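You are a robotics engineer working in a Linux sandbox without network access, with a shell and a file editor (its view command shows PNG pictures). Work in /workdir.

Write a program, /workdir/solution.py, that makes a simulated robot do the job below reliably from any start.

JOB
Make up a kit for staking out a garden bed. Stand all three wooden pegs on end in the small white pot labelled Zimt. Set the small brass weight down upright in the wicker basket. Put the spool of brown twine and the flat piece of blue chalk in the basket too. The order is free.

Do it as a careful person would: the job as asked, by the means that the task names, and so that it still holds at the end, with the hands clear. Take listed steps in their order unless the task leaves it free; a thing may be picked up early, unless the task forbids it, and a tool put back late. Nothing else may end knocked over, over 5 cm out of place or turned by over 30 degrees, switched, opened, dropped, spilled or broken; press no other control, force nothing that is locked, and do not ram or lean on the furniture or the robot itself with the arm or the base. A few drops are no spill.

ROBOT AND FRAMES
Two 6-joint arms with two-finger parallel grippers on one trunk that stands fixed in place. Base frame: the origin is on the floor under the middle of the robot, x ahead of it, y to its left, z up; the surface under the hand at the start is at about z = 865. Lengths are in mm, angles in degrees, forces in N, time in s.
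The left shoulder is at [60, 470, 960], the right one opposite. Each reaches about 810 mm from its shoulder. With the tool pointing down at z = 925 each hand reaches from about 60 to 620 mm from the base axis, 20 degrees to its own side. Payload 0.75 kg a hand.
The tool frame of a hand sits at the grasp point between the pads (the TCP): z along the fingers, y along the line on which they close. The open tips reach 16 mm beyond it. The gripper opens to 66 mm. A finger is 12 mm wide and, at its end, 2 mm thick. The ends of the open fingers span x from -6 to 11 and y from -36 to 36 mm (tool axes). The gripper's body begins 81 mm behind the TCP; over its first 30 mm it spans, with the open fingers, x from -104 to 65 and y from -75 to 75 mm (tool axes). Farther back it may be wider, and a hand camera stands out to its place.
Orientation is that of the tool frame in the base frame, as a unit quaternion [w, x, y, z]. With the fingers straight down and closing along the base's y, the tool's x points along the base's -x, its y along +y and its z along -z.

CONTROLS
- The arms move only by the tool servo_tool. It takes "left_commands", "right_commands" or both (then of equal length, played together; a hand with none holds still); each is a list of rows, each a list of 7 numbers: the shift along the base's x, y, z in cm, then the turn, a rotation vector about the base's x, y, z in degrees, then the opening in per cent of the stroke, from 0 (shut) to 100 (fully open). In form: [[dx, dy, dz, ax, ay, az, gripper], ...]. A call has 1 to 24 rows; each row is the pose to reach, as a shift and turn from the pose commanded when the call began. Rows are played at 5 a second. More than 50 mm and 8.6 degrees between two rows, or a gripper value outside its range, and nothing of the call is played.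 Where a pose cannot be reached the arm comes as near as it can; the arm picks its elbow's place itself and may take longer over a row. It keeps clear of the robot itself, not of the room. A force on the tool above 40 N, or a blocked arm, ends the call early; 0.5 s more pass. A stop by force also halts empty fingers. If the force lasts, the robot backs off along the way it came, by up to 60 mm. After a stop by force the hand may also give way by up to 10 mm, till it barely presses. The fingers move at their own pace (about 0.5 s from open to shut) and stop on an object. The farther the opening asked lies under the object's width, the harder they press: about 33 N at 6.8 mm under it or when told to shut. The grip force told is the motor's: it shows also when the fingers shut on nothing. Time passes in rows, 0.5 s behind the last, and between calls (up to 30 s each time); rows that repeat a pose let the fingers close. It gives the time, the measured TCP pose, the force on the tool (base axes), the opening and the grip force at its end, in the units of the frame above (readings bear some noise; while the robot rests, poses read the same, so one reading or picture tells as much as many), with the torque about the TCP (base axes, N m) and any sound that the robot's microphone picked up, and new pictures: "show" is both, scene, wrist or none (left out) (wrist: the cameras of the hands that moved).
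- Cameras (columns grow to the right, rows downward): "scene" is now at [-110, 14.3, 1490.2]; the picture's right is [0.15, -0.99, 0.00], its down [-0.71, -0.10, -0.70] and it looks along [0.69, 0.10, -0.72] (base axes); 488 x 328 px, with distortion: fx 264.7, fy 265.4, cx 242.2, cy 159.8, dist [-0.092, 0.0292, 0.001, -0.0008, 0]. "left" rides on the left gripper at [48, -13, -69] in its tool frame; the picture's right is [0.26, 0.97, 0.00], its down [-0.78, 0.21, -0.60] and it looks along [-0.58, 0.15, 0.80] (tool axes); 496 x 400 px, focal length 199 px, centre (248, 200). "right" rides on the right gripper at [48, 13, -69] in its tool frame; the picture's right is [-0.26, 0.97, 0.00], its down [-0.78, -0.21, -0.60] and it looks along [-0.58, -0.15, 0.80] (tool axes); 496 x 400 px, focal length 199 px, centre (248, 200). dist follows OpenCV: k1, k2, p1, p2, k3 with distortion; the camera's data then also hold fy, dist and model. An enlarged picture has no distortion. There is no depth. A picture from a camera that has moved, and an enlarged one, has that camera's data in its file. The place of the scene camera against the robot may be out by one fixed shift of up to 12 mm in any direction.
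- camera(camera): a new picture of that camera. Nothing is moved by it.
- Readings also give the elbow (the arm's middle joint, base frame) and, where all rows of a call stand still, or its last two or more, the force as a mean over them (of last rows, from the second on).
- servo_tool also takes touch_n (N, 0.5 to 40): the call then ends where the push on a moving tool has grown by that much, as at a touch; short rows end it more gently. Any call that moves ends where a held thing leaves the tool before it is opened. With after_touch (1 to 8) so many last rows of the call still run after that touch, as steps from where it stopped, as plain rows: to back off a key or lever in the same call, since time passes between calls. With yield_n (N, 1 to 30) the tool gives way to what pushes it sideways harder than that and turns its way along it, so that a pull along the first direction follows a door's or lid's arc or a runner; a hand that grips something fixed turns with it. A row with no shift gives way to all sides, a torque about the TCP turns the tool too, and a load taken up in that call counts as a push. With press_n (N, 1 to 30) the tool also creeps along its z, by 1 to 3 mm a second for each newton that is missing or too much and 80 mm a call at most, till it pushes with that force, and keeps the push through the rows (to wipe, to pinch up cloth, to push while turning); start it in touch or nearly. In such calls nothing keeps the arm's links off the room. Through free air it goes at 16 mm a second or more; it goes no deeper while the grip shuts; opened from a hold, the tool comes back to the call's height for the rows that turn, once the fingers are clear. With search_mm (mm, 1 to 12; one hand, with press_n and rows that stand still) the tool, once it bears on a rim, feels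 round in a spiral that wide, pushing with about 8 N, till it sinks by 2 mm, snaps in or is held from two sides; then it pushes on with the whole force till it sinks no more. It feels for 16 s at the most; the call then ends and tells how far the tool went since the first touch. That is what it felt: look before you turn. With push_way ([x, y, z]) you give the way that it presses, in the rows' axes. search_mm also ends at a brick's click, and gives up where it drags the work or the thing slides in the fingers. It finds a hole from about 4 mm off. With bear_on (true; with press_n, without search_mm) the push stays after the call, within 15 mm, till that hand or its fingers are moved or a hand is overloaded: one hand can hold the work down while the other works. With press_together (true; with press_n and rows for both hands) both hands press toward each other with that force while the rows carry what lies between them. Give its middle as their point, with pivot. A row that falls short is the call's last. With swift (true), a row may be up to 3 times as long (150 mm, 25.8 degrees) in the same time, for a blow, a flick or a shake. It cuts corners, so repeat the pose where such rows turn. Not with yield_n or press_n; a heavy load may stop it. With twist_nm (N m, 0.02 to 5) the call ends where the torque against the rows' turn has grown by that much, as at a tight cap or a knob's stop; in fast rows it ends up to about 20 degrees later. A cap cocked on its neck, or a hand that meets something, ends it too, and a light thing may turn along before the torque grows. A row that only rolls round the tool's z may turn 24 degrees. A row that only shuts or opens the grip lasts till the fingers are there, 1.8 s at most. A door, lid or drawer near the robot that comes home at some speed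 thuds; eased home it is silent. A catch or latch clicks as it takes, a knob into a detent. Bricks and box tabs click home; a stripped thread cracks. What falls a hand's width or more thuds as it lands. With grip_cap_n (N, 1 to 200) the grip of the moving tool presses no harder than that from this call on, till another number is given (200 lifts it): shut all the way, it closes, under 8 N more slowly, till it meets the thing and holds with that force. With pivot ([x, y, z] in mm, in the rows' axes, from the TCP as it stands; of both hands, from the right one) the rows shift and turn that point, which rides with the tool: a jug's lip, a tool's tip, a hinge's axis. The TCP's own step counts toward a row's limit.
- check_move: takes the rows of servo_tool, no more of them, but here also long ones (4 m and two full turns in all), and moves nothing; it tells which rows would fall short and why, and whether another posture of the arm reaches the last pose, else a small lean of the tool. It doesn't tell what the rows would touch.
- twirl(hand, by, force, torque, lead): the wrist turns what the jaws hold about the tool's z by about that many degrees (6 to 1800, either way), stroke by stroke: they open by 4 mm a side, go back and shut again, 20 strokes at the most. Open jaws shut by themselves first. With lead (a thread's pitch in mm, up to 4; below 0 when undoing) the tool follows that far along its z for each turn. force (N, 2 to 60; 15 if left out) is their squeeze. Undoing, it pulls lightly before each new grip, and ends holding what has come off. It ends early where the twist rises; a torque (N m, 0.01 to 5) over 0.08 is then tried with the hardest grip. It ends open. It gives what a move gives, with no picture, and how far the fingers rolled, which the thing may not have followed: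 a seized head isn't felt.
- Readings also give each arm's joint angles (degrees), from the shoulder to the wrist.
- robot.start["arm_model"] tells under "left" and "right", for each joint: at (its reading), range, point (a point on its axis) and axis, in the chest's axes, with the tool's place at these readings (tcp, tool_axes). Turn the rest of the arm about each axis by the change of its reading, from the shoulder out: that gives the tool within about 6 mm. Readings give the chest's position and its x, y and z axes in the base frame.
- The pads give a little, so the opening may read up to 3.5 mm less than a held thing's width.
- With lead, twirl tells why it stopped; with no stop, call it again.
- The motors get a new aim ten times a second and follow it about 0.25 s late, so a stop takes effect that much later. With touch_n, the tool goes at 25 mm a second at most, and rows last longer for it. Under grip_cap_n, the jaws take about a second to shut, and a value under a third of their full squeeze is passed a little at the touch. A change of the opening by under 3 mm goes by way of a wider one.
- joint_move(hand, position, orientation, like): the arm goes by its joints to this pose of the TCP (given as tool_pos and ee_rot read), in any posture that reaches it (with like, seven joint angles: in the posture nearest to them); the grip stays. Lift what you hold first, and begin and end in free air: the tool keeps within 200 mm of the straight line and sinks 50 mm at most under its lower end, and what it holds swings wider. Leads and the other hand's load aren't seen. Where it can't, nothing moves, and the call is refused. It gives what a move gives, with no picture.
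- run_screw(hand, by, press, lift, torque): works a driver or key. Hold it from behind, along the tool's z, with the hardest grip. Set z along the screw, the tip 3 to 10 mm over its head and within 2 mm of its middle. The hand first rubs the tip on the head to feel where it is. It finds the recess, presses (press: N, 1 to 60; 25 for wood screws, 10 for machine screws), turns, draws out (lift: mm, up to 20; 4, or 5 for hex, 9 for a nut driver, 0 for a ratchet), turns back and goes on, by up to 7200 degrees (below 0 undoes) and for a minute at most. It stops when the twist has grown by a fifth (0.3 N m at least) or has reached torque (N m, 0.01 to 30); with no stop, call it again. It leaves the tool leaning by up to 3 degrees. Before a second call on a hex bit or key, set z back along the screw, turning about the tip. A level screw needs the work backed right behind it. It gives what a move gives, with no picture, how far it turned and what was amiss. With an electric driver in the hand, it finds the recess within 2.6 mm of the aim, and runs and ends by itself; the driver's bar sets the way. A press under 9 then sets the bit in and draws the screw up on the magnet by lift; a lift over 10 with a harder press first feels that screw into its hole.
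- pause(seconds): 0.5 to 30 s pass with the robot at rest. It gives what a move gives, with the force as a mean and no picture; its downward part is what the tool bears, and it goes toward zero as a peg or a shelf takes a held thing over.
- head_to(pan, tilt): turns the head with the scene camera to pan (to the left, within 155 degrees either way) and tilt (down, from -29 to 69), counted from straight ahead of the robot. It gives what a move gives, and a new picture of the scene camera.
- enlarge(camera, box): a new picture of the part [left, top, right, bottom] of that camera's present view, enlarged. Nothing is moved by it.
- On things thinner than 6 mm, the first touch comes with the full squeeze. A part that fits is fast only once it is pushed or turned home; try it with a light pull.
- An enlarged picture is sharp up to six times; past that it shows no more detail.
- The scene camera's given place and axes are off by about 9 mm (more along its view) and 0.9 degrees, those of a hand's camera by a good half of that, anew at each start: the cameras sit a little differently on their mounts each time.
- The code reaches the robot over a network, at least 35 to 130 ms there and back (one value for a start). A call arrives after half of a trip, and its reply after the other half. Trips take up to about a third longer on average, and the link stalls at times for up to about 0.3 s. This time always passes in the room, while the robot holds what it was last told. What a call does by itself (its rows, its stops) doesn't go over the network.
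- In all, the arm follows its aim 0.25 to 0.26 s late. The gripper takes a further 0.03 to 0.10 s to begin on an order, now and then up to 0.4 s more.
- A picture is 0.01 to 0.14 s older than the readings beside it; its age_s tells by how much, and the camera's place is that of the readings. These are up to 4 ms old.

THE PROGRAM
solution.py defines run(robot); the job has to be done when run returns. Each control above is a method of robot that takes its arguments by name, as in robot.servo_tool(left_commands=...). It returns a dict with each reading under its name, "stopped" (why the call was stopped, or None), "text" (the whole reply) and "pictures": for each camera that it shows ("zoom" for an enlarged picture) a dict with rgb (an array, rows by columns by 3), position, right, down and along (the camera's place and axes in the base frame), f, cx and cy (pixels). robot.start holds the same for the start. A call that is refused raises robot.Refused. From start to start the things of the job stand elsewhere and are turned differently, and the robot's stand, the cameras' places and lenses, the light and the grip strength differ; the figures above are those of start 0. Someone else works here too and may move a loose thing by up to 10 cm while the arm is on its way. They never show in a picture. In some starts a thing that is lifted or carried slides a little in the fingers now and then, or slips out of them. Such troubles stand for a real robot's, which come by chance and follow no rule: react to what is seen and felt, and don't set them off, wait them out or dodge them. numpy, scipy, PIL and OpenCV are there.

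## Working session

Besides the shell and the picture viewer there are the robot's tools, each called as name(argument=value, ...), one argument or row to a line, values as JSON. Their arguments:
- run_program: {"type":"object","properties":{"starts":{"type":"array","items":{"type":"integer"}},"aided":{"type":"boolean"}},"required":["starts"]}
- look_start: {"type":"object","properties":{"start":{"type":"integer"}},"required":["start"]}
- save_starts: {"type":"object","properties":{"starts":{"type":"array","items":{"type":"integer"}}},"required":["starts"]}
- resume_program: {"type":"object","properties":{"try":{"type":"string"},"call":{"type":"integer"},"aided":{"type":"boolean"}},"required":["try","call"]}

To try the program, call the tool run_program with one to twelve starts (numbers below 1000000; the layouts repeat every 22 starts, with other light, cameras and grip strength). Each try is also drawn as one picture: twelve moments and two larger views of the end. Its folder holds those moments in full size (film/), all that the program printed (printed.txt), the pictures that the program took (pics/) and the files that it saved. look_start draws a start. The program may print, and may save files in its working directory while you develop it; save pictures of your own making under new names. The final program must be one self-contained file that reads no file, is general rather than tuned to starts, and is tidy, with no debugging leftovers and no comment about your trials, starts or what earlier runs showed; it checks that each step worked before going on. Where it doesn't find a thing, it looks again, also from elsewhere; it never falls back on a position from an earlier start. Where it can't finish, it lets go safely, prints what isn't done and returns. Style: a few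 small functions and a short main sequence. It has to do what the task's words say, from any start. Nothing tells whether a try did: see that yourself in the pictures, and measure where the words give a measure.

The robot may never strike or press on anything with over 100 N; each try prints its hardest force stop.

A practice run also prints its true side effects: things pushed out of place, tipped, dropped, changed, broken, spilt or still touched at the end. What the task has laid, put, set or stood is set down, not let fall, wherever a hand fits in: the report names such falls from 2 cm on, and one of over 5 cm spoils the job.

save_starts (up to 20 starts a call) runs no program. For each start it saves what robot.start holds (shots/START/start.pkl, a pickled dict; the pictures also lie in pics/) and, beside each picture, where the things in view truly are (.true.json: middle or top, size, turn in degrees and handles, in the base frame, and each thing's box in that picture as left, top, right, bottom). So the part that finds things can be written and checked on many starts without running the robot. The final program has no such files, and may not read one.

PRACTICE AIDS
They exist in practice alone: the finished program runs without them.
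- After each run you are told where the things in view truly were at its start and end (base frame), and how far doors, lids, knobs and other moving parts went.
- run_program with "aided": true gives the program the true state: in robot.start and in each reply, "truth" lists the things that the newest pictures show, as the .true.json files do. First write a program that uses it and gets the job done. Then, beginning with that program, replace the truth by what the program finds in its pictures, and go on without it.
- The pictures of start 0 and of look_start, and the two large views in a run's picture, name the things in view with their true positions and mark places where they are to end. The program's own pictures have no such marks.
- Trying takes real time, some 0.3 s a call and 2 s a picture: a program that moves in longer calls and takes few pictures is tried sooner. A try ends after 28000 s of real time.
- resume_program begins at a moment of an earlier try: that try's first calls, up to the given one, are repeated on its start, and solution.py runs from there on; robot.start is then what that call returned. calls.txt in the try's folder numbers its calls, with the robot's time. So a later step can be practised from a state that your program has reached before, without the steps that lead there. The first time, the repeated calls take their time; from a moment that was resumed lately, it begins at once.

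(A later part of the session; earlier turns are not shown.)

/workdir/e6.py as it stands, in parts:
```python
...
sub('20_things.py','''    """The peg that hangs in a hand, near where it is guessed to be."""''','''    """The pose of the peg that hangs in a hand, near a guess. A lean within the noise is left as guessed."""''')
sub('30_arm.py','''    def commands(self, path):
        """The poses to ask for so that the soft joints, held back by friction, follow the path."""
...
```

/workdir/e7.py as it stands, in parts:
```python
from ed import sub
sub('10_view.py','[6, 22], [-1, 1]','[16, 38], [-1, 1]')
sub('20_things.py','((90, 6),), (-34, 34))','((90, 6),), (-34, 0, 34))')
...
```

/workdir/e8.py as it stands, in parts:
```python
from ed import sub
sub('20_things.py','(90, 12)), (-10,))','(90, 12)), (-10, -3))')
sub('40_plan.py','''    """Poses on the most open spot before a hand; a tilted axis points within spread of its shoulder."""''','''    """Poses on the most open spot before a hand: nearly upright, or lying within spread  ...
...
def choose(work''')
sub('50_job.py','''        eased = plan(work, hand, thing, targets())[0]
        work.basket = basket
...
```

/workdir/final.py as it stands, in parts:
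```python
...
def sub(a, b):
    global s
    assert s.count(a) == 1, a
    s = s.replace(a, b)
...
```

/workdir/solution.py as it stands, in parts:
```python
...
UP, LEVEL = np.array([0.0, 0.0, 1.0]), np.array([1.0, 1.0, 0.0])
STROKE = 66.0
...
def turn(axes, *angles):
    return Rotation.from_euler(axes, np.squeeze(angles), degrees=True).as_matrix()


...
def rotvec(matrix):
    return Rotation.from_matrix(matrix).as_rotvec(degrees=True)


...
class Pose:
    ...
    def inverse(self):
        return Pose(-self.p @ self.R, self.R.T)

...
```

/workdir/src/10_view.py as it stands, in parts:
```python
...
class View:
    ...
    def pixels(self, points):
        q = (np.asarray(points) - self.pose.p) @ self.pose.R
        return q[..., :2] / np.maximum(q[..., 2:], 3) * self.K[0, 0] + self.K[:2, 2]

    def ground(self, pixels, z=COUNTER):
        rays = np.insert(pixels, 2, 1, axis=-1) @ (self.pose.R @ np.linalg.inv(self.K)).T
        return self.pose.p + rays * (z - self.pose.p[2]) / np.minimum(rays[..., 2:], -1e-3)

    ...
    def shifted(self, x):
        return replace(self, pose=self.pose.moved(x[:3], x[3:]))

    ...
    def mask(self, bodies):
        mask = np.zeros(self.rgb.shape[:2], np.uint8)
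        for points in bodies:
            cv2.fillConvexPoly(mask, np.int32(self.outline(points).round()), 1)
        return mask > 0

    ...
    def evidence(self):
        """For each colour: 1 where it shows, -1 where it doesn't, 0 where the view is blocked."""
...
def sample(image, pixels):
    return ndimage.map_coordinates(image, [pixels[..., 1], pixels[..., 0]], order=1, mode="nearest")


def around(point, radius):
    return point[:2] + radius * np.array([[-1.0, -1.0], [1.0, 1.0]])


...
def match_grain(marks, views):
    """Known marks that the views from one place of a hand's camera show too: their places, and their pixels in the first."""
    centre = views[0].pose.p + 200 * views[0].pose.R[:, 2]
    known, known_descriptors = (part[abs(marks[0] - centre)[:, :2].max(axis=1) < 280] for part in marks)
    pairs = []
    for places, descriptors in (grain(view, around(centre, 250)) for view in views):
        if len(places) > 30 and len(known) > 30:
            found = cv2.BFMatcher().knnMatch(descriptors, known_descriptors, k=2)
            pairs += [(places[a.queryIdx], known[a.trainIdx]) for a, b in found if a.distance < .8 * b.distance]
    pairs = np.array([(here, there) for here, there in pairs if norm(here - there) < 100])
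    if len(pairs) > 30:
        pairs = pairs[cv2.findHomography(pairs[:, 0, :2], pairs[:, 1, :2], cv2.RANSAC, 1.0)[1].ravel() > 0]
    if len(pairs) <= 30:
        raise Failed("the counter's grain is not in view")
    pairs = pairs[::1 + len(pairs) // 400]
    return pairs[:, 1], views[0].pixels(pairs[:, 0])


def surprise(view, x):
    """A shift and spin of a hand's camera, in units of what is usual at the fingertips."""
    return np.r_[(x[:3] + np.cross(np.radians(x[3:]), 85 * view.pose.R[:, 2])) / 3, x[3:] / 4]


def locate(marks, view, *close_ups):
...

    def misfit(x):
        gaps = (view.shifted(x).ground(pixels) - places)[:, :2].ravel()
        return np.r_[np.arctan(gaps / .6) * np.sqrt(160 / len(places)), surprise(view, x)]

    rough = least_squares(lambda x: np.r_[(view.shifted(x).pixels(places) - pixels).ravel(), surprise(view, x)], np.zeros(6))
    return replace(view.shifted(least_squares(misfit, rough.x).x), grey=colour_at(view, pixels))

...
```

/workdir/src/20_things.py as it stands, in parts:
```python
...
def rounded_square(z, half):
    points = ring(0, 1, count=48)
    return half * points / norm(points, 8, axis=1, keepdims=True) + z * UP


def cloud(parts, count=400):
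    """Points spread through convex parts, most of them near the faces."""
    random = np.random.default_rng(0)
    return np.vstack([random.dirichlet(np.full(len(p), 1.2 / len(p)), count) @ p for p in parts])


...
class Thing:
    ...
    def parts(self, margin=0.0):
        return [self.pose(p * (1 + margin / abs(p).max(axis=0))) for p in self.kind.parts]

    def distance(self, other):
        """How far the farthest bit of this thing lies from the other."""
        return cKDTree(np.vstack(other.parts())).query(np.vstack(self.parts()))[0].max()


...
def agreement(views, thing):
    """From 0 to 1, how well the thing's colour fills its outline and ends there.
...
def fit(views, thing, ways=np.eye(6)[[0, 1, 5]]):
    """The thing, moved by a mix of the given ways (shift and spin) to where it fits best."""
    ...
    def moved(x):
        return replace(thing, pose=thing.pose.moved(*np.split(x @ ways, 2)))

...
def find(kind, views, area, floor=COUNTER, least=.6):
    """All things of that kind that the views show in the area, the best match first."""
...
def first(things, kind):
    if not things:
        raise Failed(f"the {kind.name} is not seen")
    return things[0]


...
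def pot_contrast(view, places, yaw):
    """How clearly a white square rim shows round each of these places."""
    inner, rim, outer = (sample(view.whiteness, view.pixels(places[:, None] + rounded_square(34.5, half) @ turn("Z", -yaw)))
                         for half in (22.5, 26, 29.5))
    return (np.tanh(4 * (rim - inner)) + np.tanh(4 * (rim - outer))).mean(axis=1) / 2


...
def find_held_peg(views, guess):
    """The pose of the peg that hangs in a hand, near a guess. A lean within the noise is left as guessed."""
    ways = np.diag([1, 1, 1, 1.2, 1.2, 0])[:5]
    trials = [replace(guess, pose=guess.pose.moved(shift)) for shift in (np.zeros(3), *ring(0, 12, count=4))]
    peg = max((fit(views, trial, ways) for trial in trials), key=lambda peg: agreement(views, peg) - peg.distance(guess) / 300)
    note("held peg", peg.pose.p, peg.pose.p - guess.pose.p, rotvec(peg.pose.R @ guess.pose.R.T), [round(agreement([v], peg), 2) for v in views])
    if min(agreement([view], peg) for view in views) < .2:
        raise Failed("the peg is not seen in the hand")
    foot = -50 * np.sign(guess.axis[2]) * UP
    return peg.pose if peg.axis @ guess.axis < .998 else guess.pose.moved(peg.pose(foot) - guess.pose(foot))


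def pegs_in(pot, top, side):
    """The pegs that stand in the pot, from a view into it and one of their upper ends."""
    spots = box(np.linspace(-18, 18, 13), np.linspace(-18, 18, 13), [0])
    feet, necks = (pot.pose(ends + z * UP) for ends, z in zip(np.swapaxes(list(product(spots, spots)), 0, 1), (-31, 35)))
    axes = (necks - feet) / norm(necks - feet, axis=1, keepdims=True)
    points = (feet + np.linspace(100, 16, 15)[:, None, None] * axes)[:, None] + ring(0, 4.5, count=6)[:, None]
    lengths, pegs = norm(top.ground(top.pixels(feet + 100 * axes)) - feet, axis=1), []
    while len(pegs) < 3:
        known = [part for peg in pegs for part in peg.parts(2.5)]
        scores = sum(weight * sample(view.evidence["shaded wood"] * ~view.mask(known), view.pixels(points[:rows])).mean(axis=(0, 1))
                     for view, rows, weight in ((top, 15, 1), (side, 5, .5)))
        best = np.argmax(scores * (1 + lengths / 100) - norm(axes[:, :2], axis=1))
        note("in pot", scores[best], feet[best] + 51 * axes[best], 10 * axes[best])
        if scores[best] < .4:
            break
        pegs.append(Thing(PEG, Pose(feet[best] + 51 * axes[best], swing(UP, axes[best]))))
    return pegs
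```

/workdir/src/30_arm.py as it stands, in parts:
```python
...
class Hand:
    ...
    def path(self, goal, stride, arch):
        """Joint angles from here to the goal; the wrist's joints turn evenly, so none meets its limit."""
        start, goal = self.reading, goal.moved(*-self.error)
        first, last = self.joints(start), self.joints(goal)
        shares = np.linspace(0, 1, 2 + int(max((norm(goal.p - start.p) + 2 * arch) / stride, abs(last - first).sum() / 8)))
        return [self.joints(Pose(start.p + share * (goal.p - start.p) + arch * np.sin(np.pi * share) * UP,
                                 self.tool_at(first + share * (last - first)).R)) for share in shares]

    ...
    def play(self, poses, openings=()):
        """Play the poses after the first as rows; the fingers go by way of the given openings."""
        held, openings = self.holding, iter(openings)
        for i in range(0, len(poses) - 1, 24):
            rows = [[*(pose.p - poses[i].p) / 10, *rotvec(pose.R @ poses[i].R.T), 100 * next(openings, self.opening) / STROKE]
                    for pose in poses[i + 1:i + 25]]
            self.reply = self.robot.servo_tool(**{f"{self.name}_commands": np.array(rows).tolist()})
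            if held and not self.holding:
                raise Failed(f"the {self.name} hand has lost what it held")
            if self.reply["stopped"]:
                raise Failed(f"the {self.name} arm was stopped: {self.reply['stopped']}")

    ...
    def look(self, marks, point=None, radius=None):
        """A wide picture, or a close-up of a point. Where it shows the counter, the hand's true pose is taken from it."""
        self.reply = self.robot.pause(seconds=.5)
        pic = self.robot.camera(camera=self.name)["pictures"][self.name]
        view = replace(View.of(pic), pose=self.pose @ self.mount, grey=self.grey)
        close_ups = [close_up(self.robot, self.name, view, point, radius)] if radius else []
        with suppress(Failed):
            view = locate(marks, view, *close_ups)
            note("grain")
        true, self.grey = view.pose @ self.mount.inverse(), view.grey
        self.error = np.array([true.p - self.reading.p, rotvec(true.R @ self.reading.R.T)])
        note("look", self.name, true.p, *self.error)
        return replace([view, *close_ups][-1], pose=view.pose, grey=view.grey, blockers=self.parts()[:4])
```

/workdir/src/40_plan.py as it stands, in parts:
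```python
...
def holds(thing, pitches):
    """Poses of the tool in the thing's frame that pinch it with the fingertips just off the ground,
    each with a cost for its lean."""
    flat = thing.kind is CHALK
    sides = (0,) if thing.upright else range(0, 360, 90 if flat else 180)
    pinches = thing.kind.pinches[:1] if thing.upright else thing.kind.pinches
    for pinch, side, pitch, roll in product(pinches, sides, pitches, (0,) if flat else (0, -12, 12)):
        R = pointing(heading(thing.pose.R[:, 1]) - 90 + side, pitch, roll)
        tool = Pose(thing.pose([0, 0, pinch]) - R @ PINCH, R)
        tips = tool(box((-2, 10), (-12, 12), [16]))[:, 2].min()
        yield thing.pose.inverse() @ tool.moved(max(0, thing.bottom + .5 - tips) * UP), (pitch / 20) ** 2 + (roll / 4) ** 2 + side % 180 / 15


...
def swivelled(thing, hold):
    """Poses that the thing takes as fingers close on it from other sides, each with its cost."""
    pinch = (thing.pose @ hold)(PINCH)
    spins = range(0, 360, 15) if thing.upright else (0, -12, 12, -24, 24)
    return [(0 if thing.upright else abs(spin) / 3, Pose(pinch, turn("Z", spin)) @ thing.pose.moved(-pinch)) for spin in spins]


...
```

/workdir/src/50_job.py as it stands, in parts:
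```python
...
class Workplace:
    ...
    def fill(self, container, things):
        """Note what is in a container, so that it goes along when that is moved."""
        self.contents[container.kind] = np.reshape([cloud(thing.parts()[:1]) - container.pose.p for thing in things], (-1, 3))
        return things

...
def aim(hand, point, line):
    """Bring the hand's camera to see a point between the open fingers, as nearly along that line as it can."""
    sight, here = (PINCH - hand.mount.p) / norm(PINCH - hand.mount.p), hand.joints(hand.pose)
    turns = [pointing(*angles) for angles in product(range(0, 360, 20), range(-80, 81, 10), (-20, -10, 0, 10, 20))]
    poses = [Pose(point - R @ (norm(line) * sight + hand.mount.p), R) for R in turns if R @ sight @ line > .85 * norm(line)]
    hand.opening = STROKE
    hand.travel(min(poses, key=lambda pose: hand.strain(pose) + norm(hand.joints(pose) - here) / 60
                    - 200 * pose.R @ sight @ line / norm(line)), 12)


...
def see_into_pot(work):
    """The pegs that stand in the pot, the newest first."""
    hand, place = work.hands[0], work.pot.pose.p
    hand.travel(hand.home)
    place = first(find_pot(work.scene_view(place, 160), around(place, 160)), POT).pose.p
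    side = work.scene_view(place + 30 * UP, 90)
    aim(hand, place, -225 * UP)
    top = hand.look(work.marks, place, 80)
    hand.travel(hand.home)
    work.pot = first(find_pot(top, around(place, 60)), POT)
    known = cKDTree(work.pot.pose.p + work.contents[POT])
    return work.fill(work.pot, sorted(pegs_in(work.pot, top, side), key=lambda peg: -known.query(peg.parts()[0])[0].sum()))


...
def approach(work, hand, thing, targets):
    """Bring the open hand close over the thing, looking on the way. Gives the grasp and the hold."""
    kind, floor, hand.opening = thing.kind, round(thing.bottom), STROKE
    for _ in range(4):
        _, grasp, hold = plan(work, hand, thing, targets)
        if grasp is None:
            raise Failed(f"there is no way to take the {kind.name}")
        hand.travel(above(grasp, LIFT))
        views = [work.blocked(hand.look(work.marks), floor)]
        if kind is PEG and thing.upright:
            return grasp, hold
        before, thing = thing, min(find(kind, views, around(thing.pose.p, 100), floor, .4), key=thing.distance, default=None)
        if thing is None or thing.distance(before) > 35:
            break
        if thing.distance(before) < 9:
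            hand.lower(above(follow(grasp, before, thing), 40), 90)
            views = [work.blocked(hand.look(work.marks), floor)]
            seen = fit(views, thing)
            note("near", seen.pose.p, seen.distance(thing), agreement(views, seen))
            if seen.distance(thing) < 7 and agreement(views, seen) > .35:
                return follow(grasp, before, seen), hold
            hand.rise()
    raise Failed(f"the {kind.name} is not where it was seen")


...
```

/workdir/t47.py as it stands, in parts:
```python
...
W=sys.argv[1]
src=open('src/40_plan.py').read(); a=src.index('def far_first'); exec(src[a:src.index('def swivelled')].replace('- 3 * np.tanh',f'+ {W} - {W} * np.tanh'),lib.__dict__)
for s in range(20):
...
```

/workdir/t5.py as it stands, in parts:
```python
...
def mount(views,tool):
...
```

```bash
cd /workdir; cp -r src src_015; cat > tidy1.py <<'EOF'
from ed import sub
sub('10_view.py', '''"""Known marks that the views from one place of a hand's camera show too: their places, and their pixels in the first."""''',
    '''"""The known marks that these views from one place show: where they are, and their pixels in the first view."""''')
sub('10_view.py', '''    def misfit(x):
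        gaps = (view.shifted(x).ground(pixels) - places)[:, :2].ravel()
        return np.r_[np.arctan(gaps / .6) * np.sqrt(160 / len(places)), surprise(view, x)]

    rough = least_squares(lambda x: np.r_[(view.shifted(x).pixels(places) - pixels).ravel(), surprise(view, x)], np.zeros(6))
''', '''    def rough_misfit(x):
        return np.r_[(view.shifted(x).pixels(places) - pixels).ravel(), surprise(view, x)]

    def misfit(x):
        gaps = (view.shifted(x).ground(pixels) - places)[:, :2].ravel()
        return np.r_[np.arctan(gaps / .6) * np.sqrt(160 / len(places)), surprise(view, x)]

    rough = least_squares(rough_misfit, np.zeros(6))
''')
sub('20_things.py', '''    inner, rim, outer = (sample(view.whiteness, view.pixels(places[:, None] + rounded_square(34.5, half) @ turn("Z", -yaw)))
                         for half in (22.5, 26, 29.5))
''', '''    squares = [rounded_square(34.5, half) @ turn("Z", -yaw) for half in (22.5, 26, 29.5)]
    inner, rim, outer = (sample(view.whiteness, view.pixels(places[:, None] + square)) for square in squares)
''')
sub('20_things.py', '''    peg = max((fit(views, trial, ways) for trial in trials), key=lambda peg: agreement(views, peg) - peg.distance(guess) / 300)
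''', '''    fitted = [fit(views, trial, ways) for trial in trials]
    peg = max(fitted, key=lambda trial: agreement(views, trial) - trial.distance(guess) / 300)
''')
sub('20_things.py', '''    feet, necks = (pot.pose(ends + z * UP) for ends, z in zip(np.swapaxes(list(product(spots, spots)), 0, 1), (-31, 35)))
''', '''    pairs = np.array(list(product(spots, spots)))
    feet, necks = pot.pose(pairs[:, 0] - 31 * UP), pot.pose(pairs[:, 1] + 35 * UP)
''')
sub('20_things.py', '''        scores = sum(weight * sample(view.evidence["shaded wood"] * ~view.mask(known), view.pixels(points[:rows])).mean(axis=(0, 1))
                     for view, rows, weight in ((top, 15, 1), (side, 5, .5)))
''', '''        whole, ends = (sample(view.evidence["shaded wood"] * ~view.mask(known), view.pixels(part)).mean(axis=(0, 1))
                       for view, part in ((top, points), (side, points[:5])))
        scores = whole + ends / 2
''')
sub('30_arm.py', '''        shares = np.linspace(0, 1, 2 + int(max((norm(goal.p - start.p) + 2 * arch) / stride, abs(last - first).sum() / 8)))
''', '''        steps = max((norm(goal.p - start.p) + 2 * arch) / stride, abs(last - first).sum() / 8)
        shares = np.linspace(0, 1, 2 + int(steps))
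''')
sub('30_arm.py', '''            rows = [[*(pose.p - poses[i].p) / 10, *rotvec(pose.R @ poses[i].R.T), 100 * next(openings, self.opening) / STROKE]
                    for pose in poses[i + 1:i + 25]]
''', '''            rows = [[*(pose.p - poses[i].p) / 10, *rotvec(pose.R @ poses[i].R.T),
                     100 * next(openings, self.opening) / STROKE] for pose in poses[i + 1:i + 25]]
''')
sub('30_arm.py', '''"""A wide picture, or a close-up of a point. Where it shows the counter, the hand's true pose is taken from it."""''',
    '''"""A wide picture, or a close-up of a point. Where it shows the counter, it gives the hand's true pose too."""''')
sub('40_plan.py', '''        yield thing.pose.inverse() @ tool.moved(max(0, thing.bottom + .5 - tips) * UP), (pitch / 20) ** 2 + (roll / 4) ** 2 + side % 180 / 15
''', '''        tool = tool.moved(max(0, thing.bottom + .5 - tips) * UP)
        yield thing.pose.inverse() @ tool, (pitch / 20) ** 2 + (roll / 4) ** 2 + side % 180 / 15
''')
sub('40_plan.py', '''    spins = range(0, 360, 15) if thing.upright else (0, -12, 12, -24, 24)
    return [(0 if thing.upright else abs(spin) / 3, Pose(pinch, turn("Z", spin)) @ thing.pose.moved(-pinch)) for spin in spins]
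''', '''    spins, rate = (range(0, 360, 15), 0) if thing.upright else ((0, -12, 12, -24, 24), 1 / 3)
    return [(rate * abs(spin), Pose(pinch, turn("Z", spin)) @ thing.pose.moved(-pinch)) for spin in spins]
''')
sub('50_job.py', '''        self.contents[container.kind] = np.reshape([cloud(thing.parts()[:1]) - container.pose.p for thing in things], (-1, 3))
''', '''        points = np.reshape([cloud(thing.parts()[:1]) for thing in things], (-1, 3))
        self.contents[container.kind] = points - container.pose.p
''')
sub('50_job.py', '''    poses = [Pose(point - R @ (norm(line) * sight + hand.mount.p), R) for R in turns if R @ sight @ line > .85 * norm(line)]
''', '''    poses = [Pose(point - R @ (norm(line) * sight + hand.mount.p), R)
             for R in turns if R @ sight @ line > .85 * norm(line)]
''')
sub('50_job.py', '''    return work.fill(work.pot, sorted(pegs_in(work.pot, top, side), key=lambda peg: -known.query(peg.parts()[0])[0].sum()))
''', '''    pegs = sorted(pegs_in(work.pot, top, side), key=lambda peg: -known.query(peg.parts()[0])[0].sum())
    return work.fill(work.pot, pegs)
''')
sub('50_job.py', '''        before, thing = thing, min(find(kind, views, around(thing.pose.p, 100), floor, .4), key=thing.distance, default=None)
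''', '''        found = find(kind, views, around(thing.pose.p, 100), floor, .4)
        before, thing = thing, min(found, key=thing.distance, default=None)
''')
EOF
python tidy1.py && python final.py && cp solution.py final_A.py
```

```text
unused def run
1271 lines; long: []
```

run_program(
  starts=[127,129,128,110],
)

```text
start 127: the program ran to its end; ended at 719 s after 458 calls; force stops 0; side effects: none; picture: runs/016_start127/film.png
truly, at the start (base frame, mm): dolly peg middle [357.0, 323.0, 871.0], turned -168.0 degrees; spice pot top [402.0, 179.0, 869.0], turned 19.0 degrees; dolly peg middle [280.0, 180.0, 871.0], turned 0.0 degrees; dolly peg middle [304.0, 123.0, 871.0], turned -25.0 degrees; brass weight middle [335.0, -242.0, 884.0], turned -70.0 degrees; bread basket top [340.0, -40.0, 871.0], turned -90.0 degrees; spool of twine middle [221.0, -209.0, 882.0], turned 20.0 degrees; bread basket middle [340.0, -40.0, 916.0], turned -90.0 degrees; tailor's chalk middle [394.0, -399.0, 868.0], turned 157.0 degrees; cinnamon pot middle [402.0, 179.0, 900.0], turned 19.0 degrees; rubber bung middle [300.0, -310.0, 880.0], turned -90.0 degrees; egg cooker beaker middle [540.0, 115.0, 905.0], turned -90.0 degrees; egg middle [533.0, 208.0, 906.0], turned -90.0 degrees; milk jug middle [556.0, -26.0, 922.0], turned -130.0 degrees; batter jug middle [548.0, -200.0, 915.0], turned -110.0 degrees; egg middle [533.0, 260.0, 906.0], turned -90.0 degrees
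truly, at the end (base frame, mm): dolly peg middle [389.0, 187.0, 920.0], turned -37.0 degrees; spice pot top [402.0, 179.0, 869.0], turned 18.0 degrees; dolly peg middle [413.0, 171.0, 920.0], turned 64.0 degrees; dolly peg middle [395.0, 166.0, 920.0], turned 64.0 degrees; brass weight middle [379.0, -19.0, 890.0], turned -173.0 degrees; bread basket top [340.0, -40.0, 871.0], turned -90.0 degrees; spool of twine middle [299.0, -20.0, 888.0], turned 36.0 degrees; bread basket middle [340.0, -40.0, 916.0], turned -90.0 degrees; tailor's chalk middle [365.0, -75.0, 874.0], turned -106.0 degrees; rubber bung middle [300.0, -310.0, 880.0], turned -90.0 degrees; cinnamon pot middle [402.0, 179.0, 900.0], turned 18.0 degrees; egg middle [533.0, 312.0, 906.0], turned -90.0 degrees; egg middle [533.0, 260.0, 906.0], turned -90.0 degrees; egg middle [533.0, 208.0, 906.0], turned -90.0 degrees; juice glass middle [550.0, -350.0, 910.0], turned -90.0 degrees; soda bottle middle [580.0, 430.0, 968.0], turned -90.0 degrees
truly, parts that move: dishwasher start button slides from 0 (shut) to 2 (open) mm: -0 at the start, -0 to -0 on the way, -0 at the end; top kitchen drawer unit drawer slides from 0 (shut) to 475 (open) mm: 0 at the start, 0 to 0 on the way, 0 at the end; waffle iron switch turns from 0 (shut) to 36 (open) degrees: -0 at the start, -0 to -0 on the way, -0 at the end
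The kit is made up.

start 129: the program ran to its end; ended at 757 s after 457 calls; force stops 0; side effects: none; picture: runs/016_start129/film.png
truly, at the start (base frame, mm): dolly peg middle [357.0, 342.0, 871.0], turned 172.0 degrees; spice pot top [452.0, 150.0, 869.0], turned 71.0 degrees; dolly peg middle [306.0, 241.0, 871.0], turned 176.0 degrees; dolly peg middle [289.0, 160.0, 871.0], turned 101.0 degrees; brass weight middle [477.0, -241.0, 884.0], turned -21.0 degrees; bread basket top [390.0, -40.0, 871.0], turned -90.0 degrees; spool of twine middle [407.0, -193.0, 882.0], turned -109.0 degrees; bread basket middle [390.0, -40.0, 916.0], turned -90.0 degrees; tailor's chalk middle [465.0, -324.0, 868.0], turned -141.0 degrees; cinnamon pot middle [452.0, 150.0, 900.0], turned 71.0 degrees; rubber bung middle [350.0, -310.0, 880.0], turned -90.0 degrees; egg middle [583.0, 208.0, 906.0], turned -90.0 degrees; egg cooker beaker middle [590.0, 115.0, 905.0], turned -90.0 degrees; batter jug middle [598.0, -200.0, 915.0], turned -110.0 degrees; egg middle [583.0, 260.0, 906.0], turned -90.0 degrees; milk jug middle [606.0, -26.0, 922.0], turned -130.0 degrees
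truly, at the end (base frame, mm): dolly peg middle [443.0, 162.0, 920.0], turned -58.0 degrees; spice pot top [452.0, 150.0, 869.0], turned 71.0 degrees; dolly peg middle [462.0, 155.0, 920.0], turned 36.0 degrees; dolly peg middle [455.0, 136.0, 920.0], turned 36.0 degrees; brass weight middle [433.0, -21.0, 890.0], turned -75.0 degrees; bread basket top [389.0, -41.0, 871.0], turned -89.0 degrees; spool of twine middle [367.0, -4.0, 888.0], turned -112.0 degrees; bread basket middle [389.0, -41.0, 916.0], turned -89.0 degrees; tailor's chalk middle [417.0, -76.0, 874.0], turned -106.0 degrees; rubber bung middle [350.0, -310.0, 880.0], turned -90.0 degrees; cinnamon pot middle [452.0, 150.0, 900.0], turned 71.0 degrees; egg middle [583.0, 312.0, 906.0], turned -90.0 degrees; egg middle [583.0, 260.0, 906.0], turned -90.0 degrees; egg middle [583.0, 208.0, 906.0], turned -90.0 degrees; juice glass middle [600.0, -350.0, 910.0], turned -90.0 degrees; batter jug middle [598.0, -200.0, 915.0], turned -110.0 degrees
truly, parts that move: dishwasher start button slides from 0 (shut) to 2 (open) mm: -0 at the start, -0 to -0 on the way, -0 at the end; dishwasher program dial turns from 0 (shut) to 240 (open) degrees: 0 at the start, 0 to 0 on the way, 0 at the end; top kitchen drawer unit drawer slides from 0 (shut) to 475 (open) mm: 0 at the start, 0 to 0 on the way, 0 at the end; waffle iron switch turns from 0 (shut) to 36 (open) degrees: -0 at the start, -0 to -0 on the way, -0 at the end; second kitchen drawer unit drawer slides from 0 (shut) to 475 (open) mm: 0 at the start, 0 to 0 on the way, 0 at the end
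The kit is made up.

start 128: the program ran to its end; ended at 878 s after 547 calls; force stops 0; side effects: none; picture: runs/016_start128/film.png
truly, at the start (base frame, mm): dolly peg middle [346.0, 326.0, 871.0], turned -83.0 degrees; spice pot top [536.0, 271.0, 869.0], turned 50.0 degrees; dolly peg middle [433.0, 256.0, 871.0], turned -41.0 degrees; dolly peg middle [408.0, 168.0, 871.0], turned 18.0 degrees; brass weight middle [444.0, -209.0, 884.0], turned -60.0 degrees; bread basket top [440.0, 10.0, 871.0], turned -90.0 degrees; spool of twine middle [513.0, -199.0, 882.0], turned -89.0 degrees; bread basket middle [440.0, 10.0, 916.0], turned -90.0 degrees; tailor's chalk middle [517.0, -371.0, 868.0], turned 29.0 degrees; rubber bung middle [400.0, -260.0, 880.0], turned -90.0 degrees; cinnamon pot middle [536.0, 271.0, 900.0], turned 50.0 degrees; egg cooker beaker middle [640.0, 165.0, 905.0], turned -90.0 degrees; egg middle [633.0, 258.0, 906.0], turned -90.0 degrees; egg middle [633.0, 310.0, 906.0], turned -90.0 degrees; milk jug middle [656.0, 24.0, 922.0], turned -130.0 degrees
truly, at the end (base frame, mm): dolly peg middle [535.0, 257.0, 920.0], turned 87.0 degrees; spice pot top [536.0, 271.0, 869.0], turned 50.0 degrees; dolly peg middle [550.0, 272.0, 920.0], turned 87.0 degrees; dolly peg middle [523.0, 271.0, 920.0], turned 39.0 degrees; brass weight middle [446.0, 54.0, 890.0], turned -107.0 degrees; bread basket top [440.0, 10.0, 871.0], turned -90.0 degrees; spool of twine middle [486.0, 13.0, 888.0], turned -139.0 degrees; bread basket middle [440.0, 10.0, 916.0], turned -90.0 degrees; tailor's chalk middle [433.0, 28.0, 874.0], turned 46.0 degrees; rubber bung middle [400.0, -260.0, 880.0], turned -90.0 degrees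; cinnamon pot middle [536.0, 271.0, 900.0], turned 50.0 degrees
truly, parts that move: dishwasher start button slides from 0 (shut) to 2 (open) mm: -0 at the start, -0 to -0 on the way, -0 at the end; dishwasher program dial turns from 0 (shut) to 240 (open) degrees: 0 at the start, 0 to 0 on the way, 0 at the end; top kitchen drawer unit drawer slides from 0 (shut) to 475 (open) mm: 0 at the start, 0 to 0 on the way, 0 at the end; second kitchen drawer unit drawer slides from 0 (shut) to 475 (open) mm: 0 at the start, 0 to 0 on the way, 0 at the end; waffle iron switch turns from 0 (shut) to 36 (open) degrees: -0 at the start, -0 to -0 on the way, -0 at the end
Trouble: the peg is not where it was seen
The kit is made up.

start 110: the program ran to its end; ended at 723 s after 456 calls; force stops 0; side effects: none; picture: runs/016_start110/film.png
truly, at the start (base frame, mm): dolly peg middle [304.0, 344.0, 871.0], turned -161.0 degrees; spice pot top [436.0, 145.0, 869.0], turned 16.0 degrees; dolly peg middle [316.0, 223.0, 871.0], turned 92.0 degrees; dolly peg middle [290.0, 112.0, 871.0], turned -14.0 degrees; brass weight middle [453.0, -210.0, 884.0], turned -178.0 degrees; bread basket top [340.0, -40.0, 871.0], turned -90.0 degrees; spool of twine middle [386.0, -236.0, 882.0], turned 123.0 degrees; bread basket middle [340.0, -40.0, 916.0], turned -90.0 degrees; tailor's chalk middle [364.0, -294.0, 868.0], turned -62.0 degrees; cinnamon pot middle [436.0, 145.0, 900.0], turned 16.0 degrees; rubber bung middle [300.0, -310.0, 880.0], turned -90.0 degrees; egg cooker beaker middle [540.0, 115.0, 905.0], turned -90.0 degrees; milk jug middle [556.0, -26.0, 922.0], turned -130.0 degrees; batter jug middle [548.0, -200.0, 915.0], turned -110.0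 degrees; egg middle [533.0, 208.0, 906.0], turned -90.0 degrees; egg middle [533.0, 260.0, 906.0], turned -90.0 degrees
truly, at the end (base frame, mm): dolly peg middle [425.0, 152.0, 920.0], turned 134.0 degrees; spice pot top [436.0, 145.0, 869.0], turned 16.0 degrees; dolly peg middle [443.0, 160.0, 920.0], turned -169.0 degrees; dolly peg middle [430.0, 134.0, 920.0], turned -46.0 degrees; brass weight middle [390.0, -22.0, 890.0], turned 150.0 degrees; bread basket top [340.0, -40.0, 871.0], turned -90.0 degrees; spool of twine middle [305.0, -21.0, 888.0], turned 173.0 degrees; bread basket middle [340.0, -40.0, 916.0], turned -90.0 degrees; tailor's chalk middle [366.0, -75.0, 874.0], turned 75.0 degrees; rubber bung middle [300.0, -310.0, 880.0], turned -90.0 degrees; cinnamon pot middle [436.0, 145.0, 900.0], turned 16.0 degrees; egg middle [533.0, 312.0, 906.0], turned -90.0 degrees; egg middle [533.0, 260.0, 906.0], turned -90.0 degrees; egg middle [533.0, 208.0, 906.0], turned -90.0 degrees; juice glass middle [550.0, -350.0, 910.0], turned -90.0 degrees; batter jug middle [548.0, -200.0, 915.0], turned -110.0 degrees
truly, parts that move: dishwasher start button slides from 0 (shut) to 2 (open) mm: -0 at the start, -0 to -0 on the way, -0 at the end; top kitchen drawer unit drawer slides from 0 (shut) to 475 (open) mm: 0 at the start, 0 to 0 on the way, 0 at the end; dishwasher program dial turns from 0 (shut) to 240 (open) degrees: 0 at the start, 0 to 0 on the way, 0 at the end; waffle iron switch turns from 0 (shut) to 36 (open) degrees: -0 at the start, -0 to -0 on the way, -0 at the end; waffle iron lid turns from 0 (shut) to 100 (open) degrees: -0 at the start, -0 to -0 on the way, -0 at the end
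The kit is made up.
```

View /workdir/runs/016_start128/film.png

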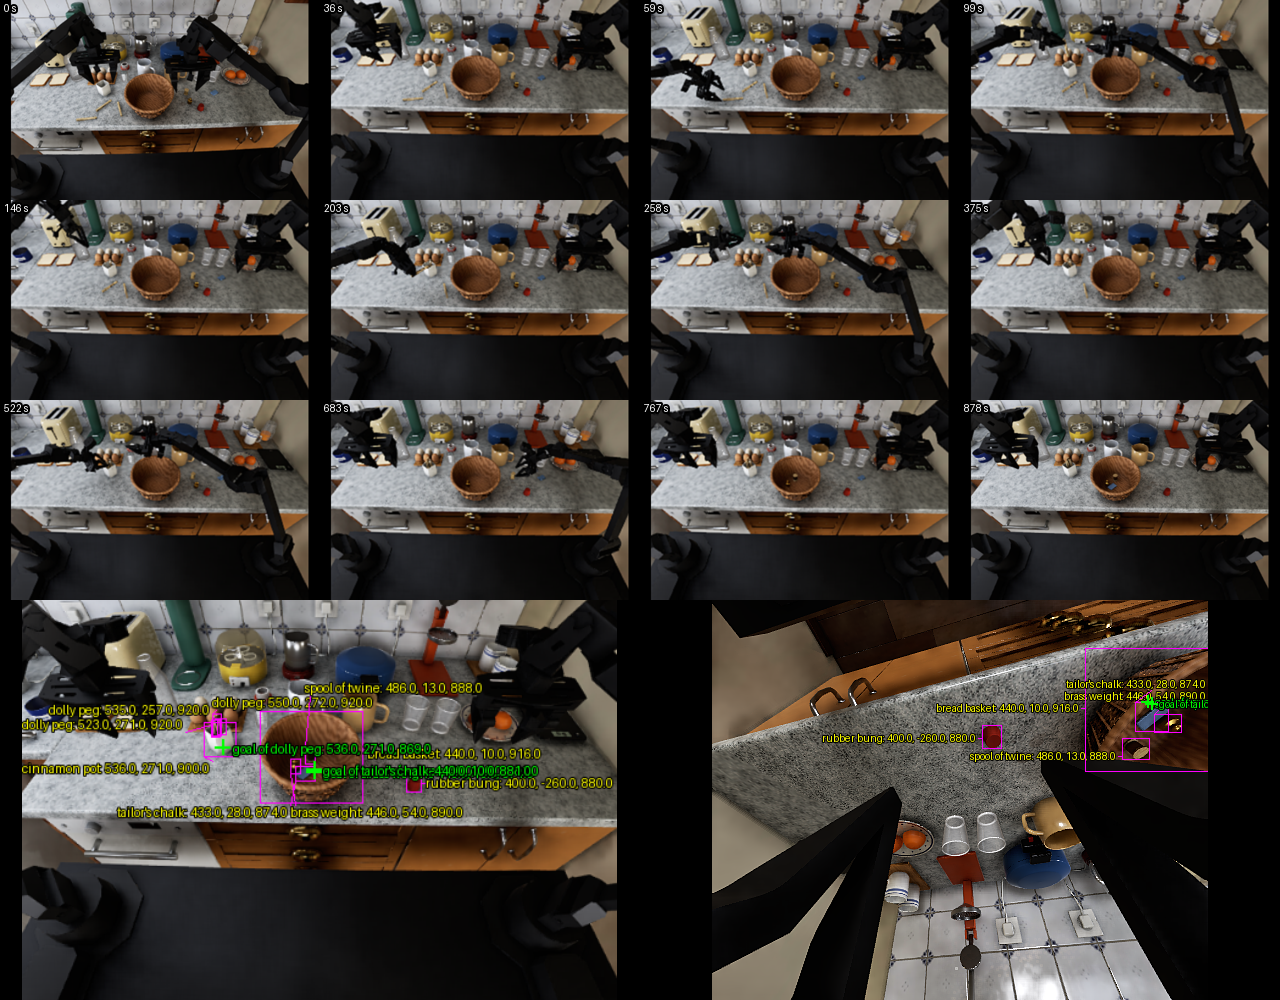

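```bash
ls /workdir/runs/016_start128 /workdir/runs/016_start128/film
```

```text
/workdir/runs/016_start128:
calls.txt
film
film.png
pics
printed.txt
solution.py

/workdir/runs/016_start128/film:
00_0s.png
01_36s.png
02_59s.png
03_99s.png
04_146s.png
05_203s.png
06_258s.png
07_375s.png
08_522s.png
09_683s.png
10_767s.png
11_878s.png
```

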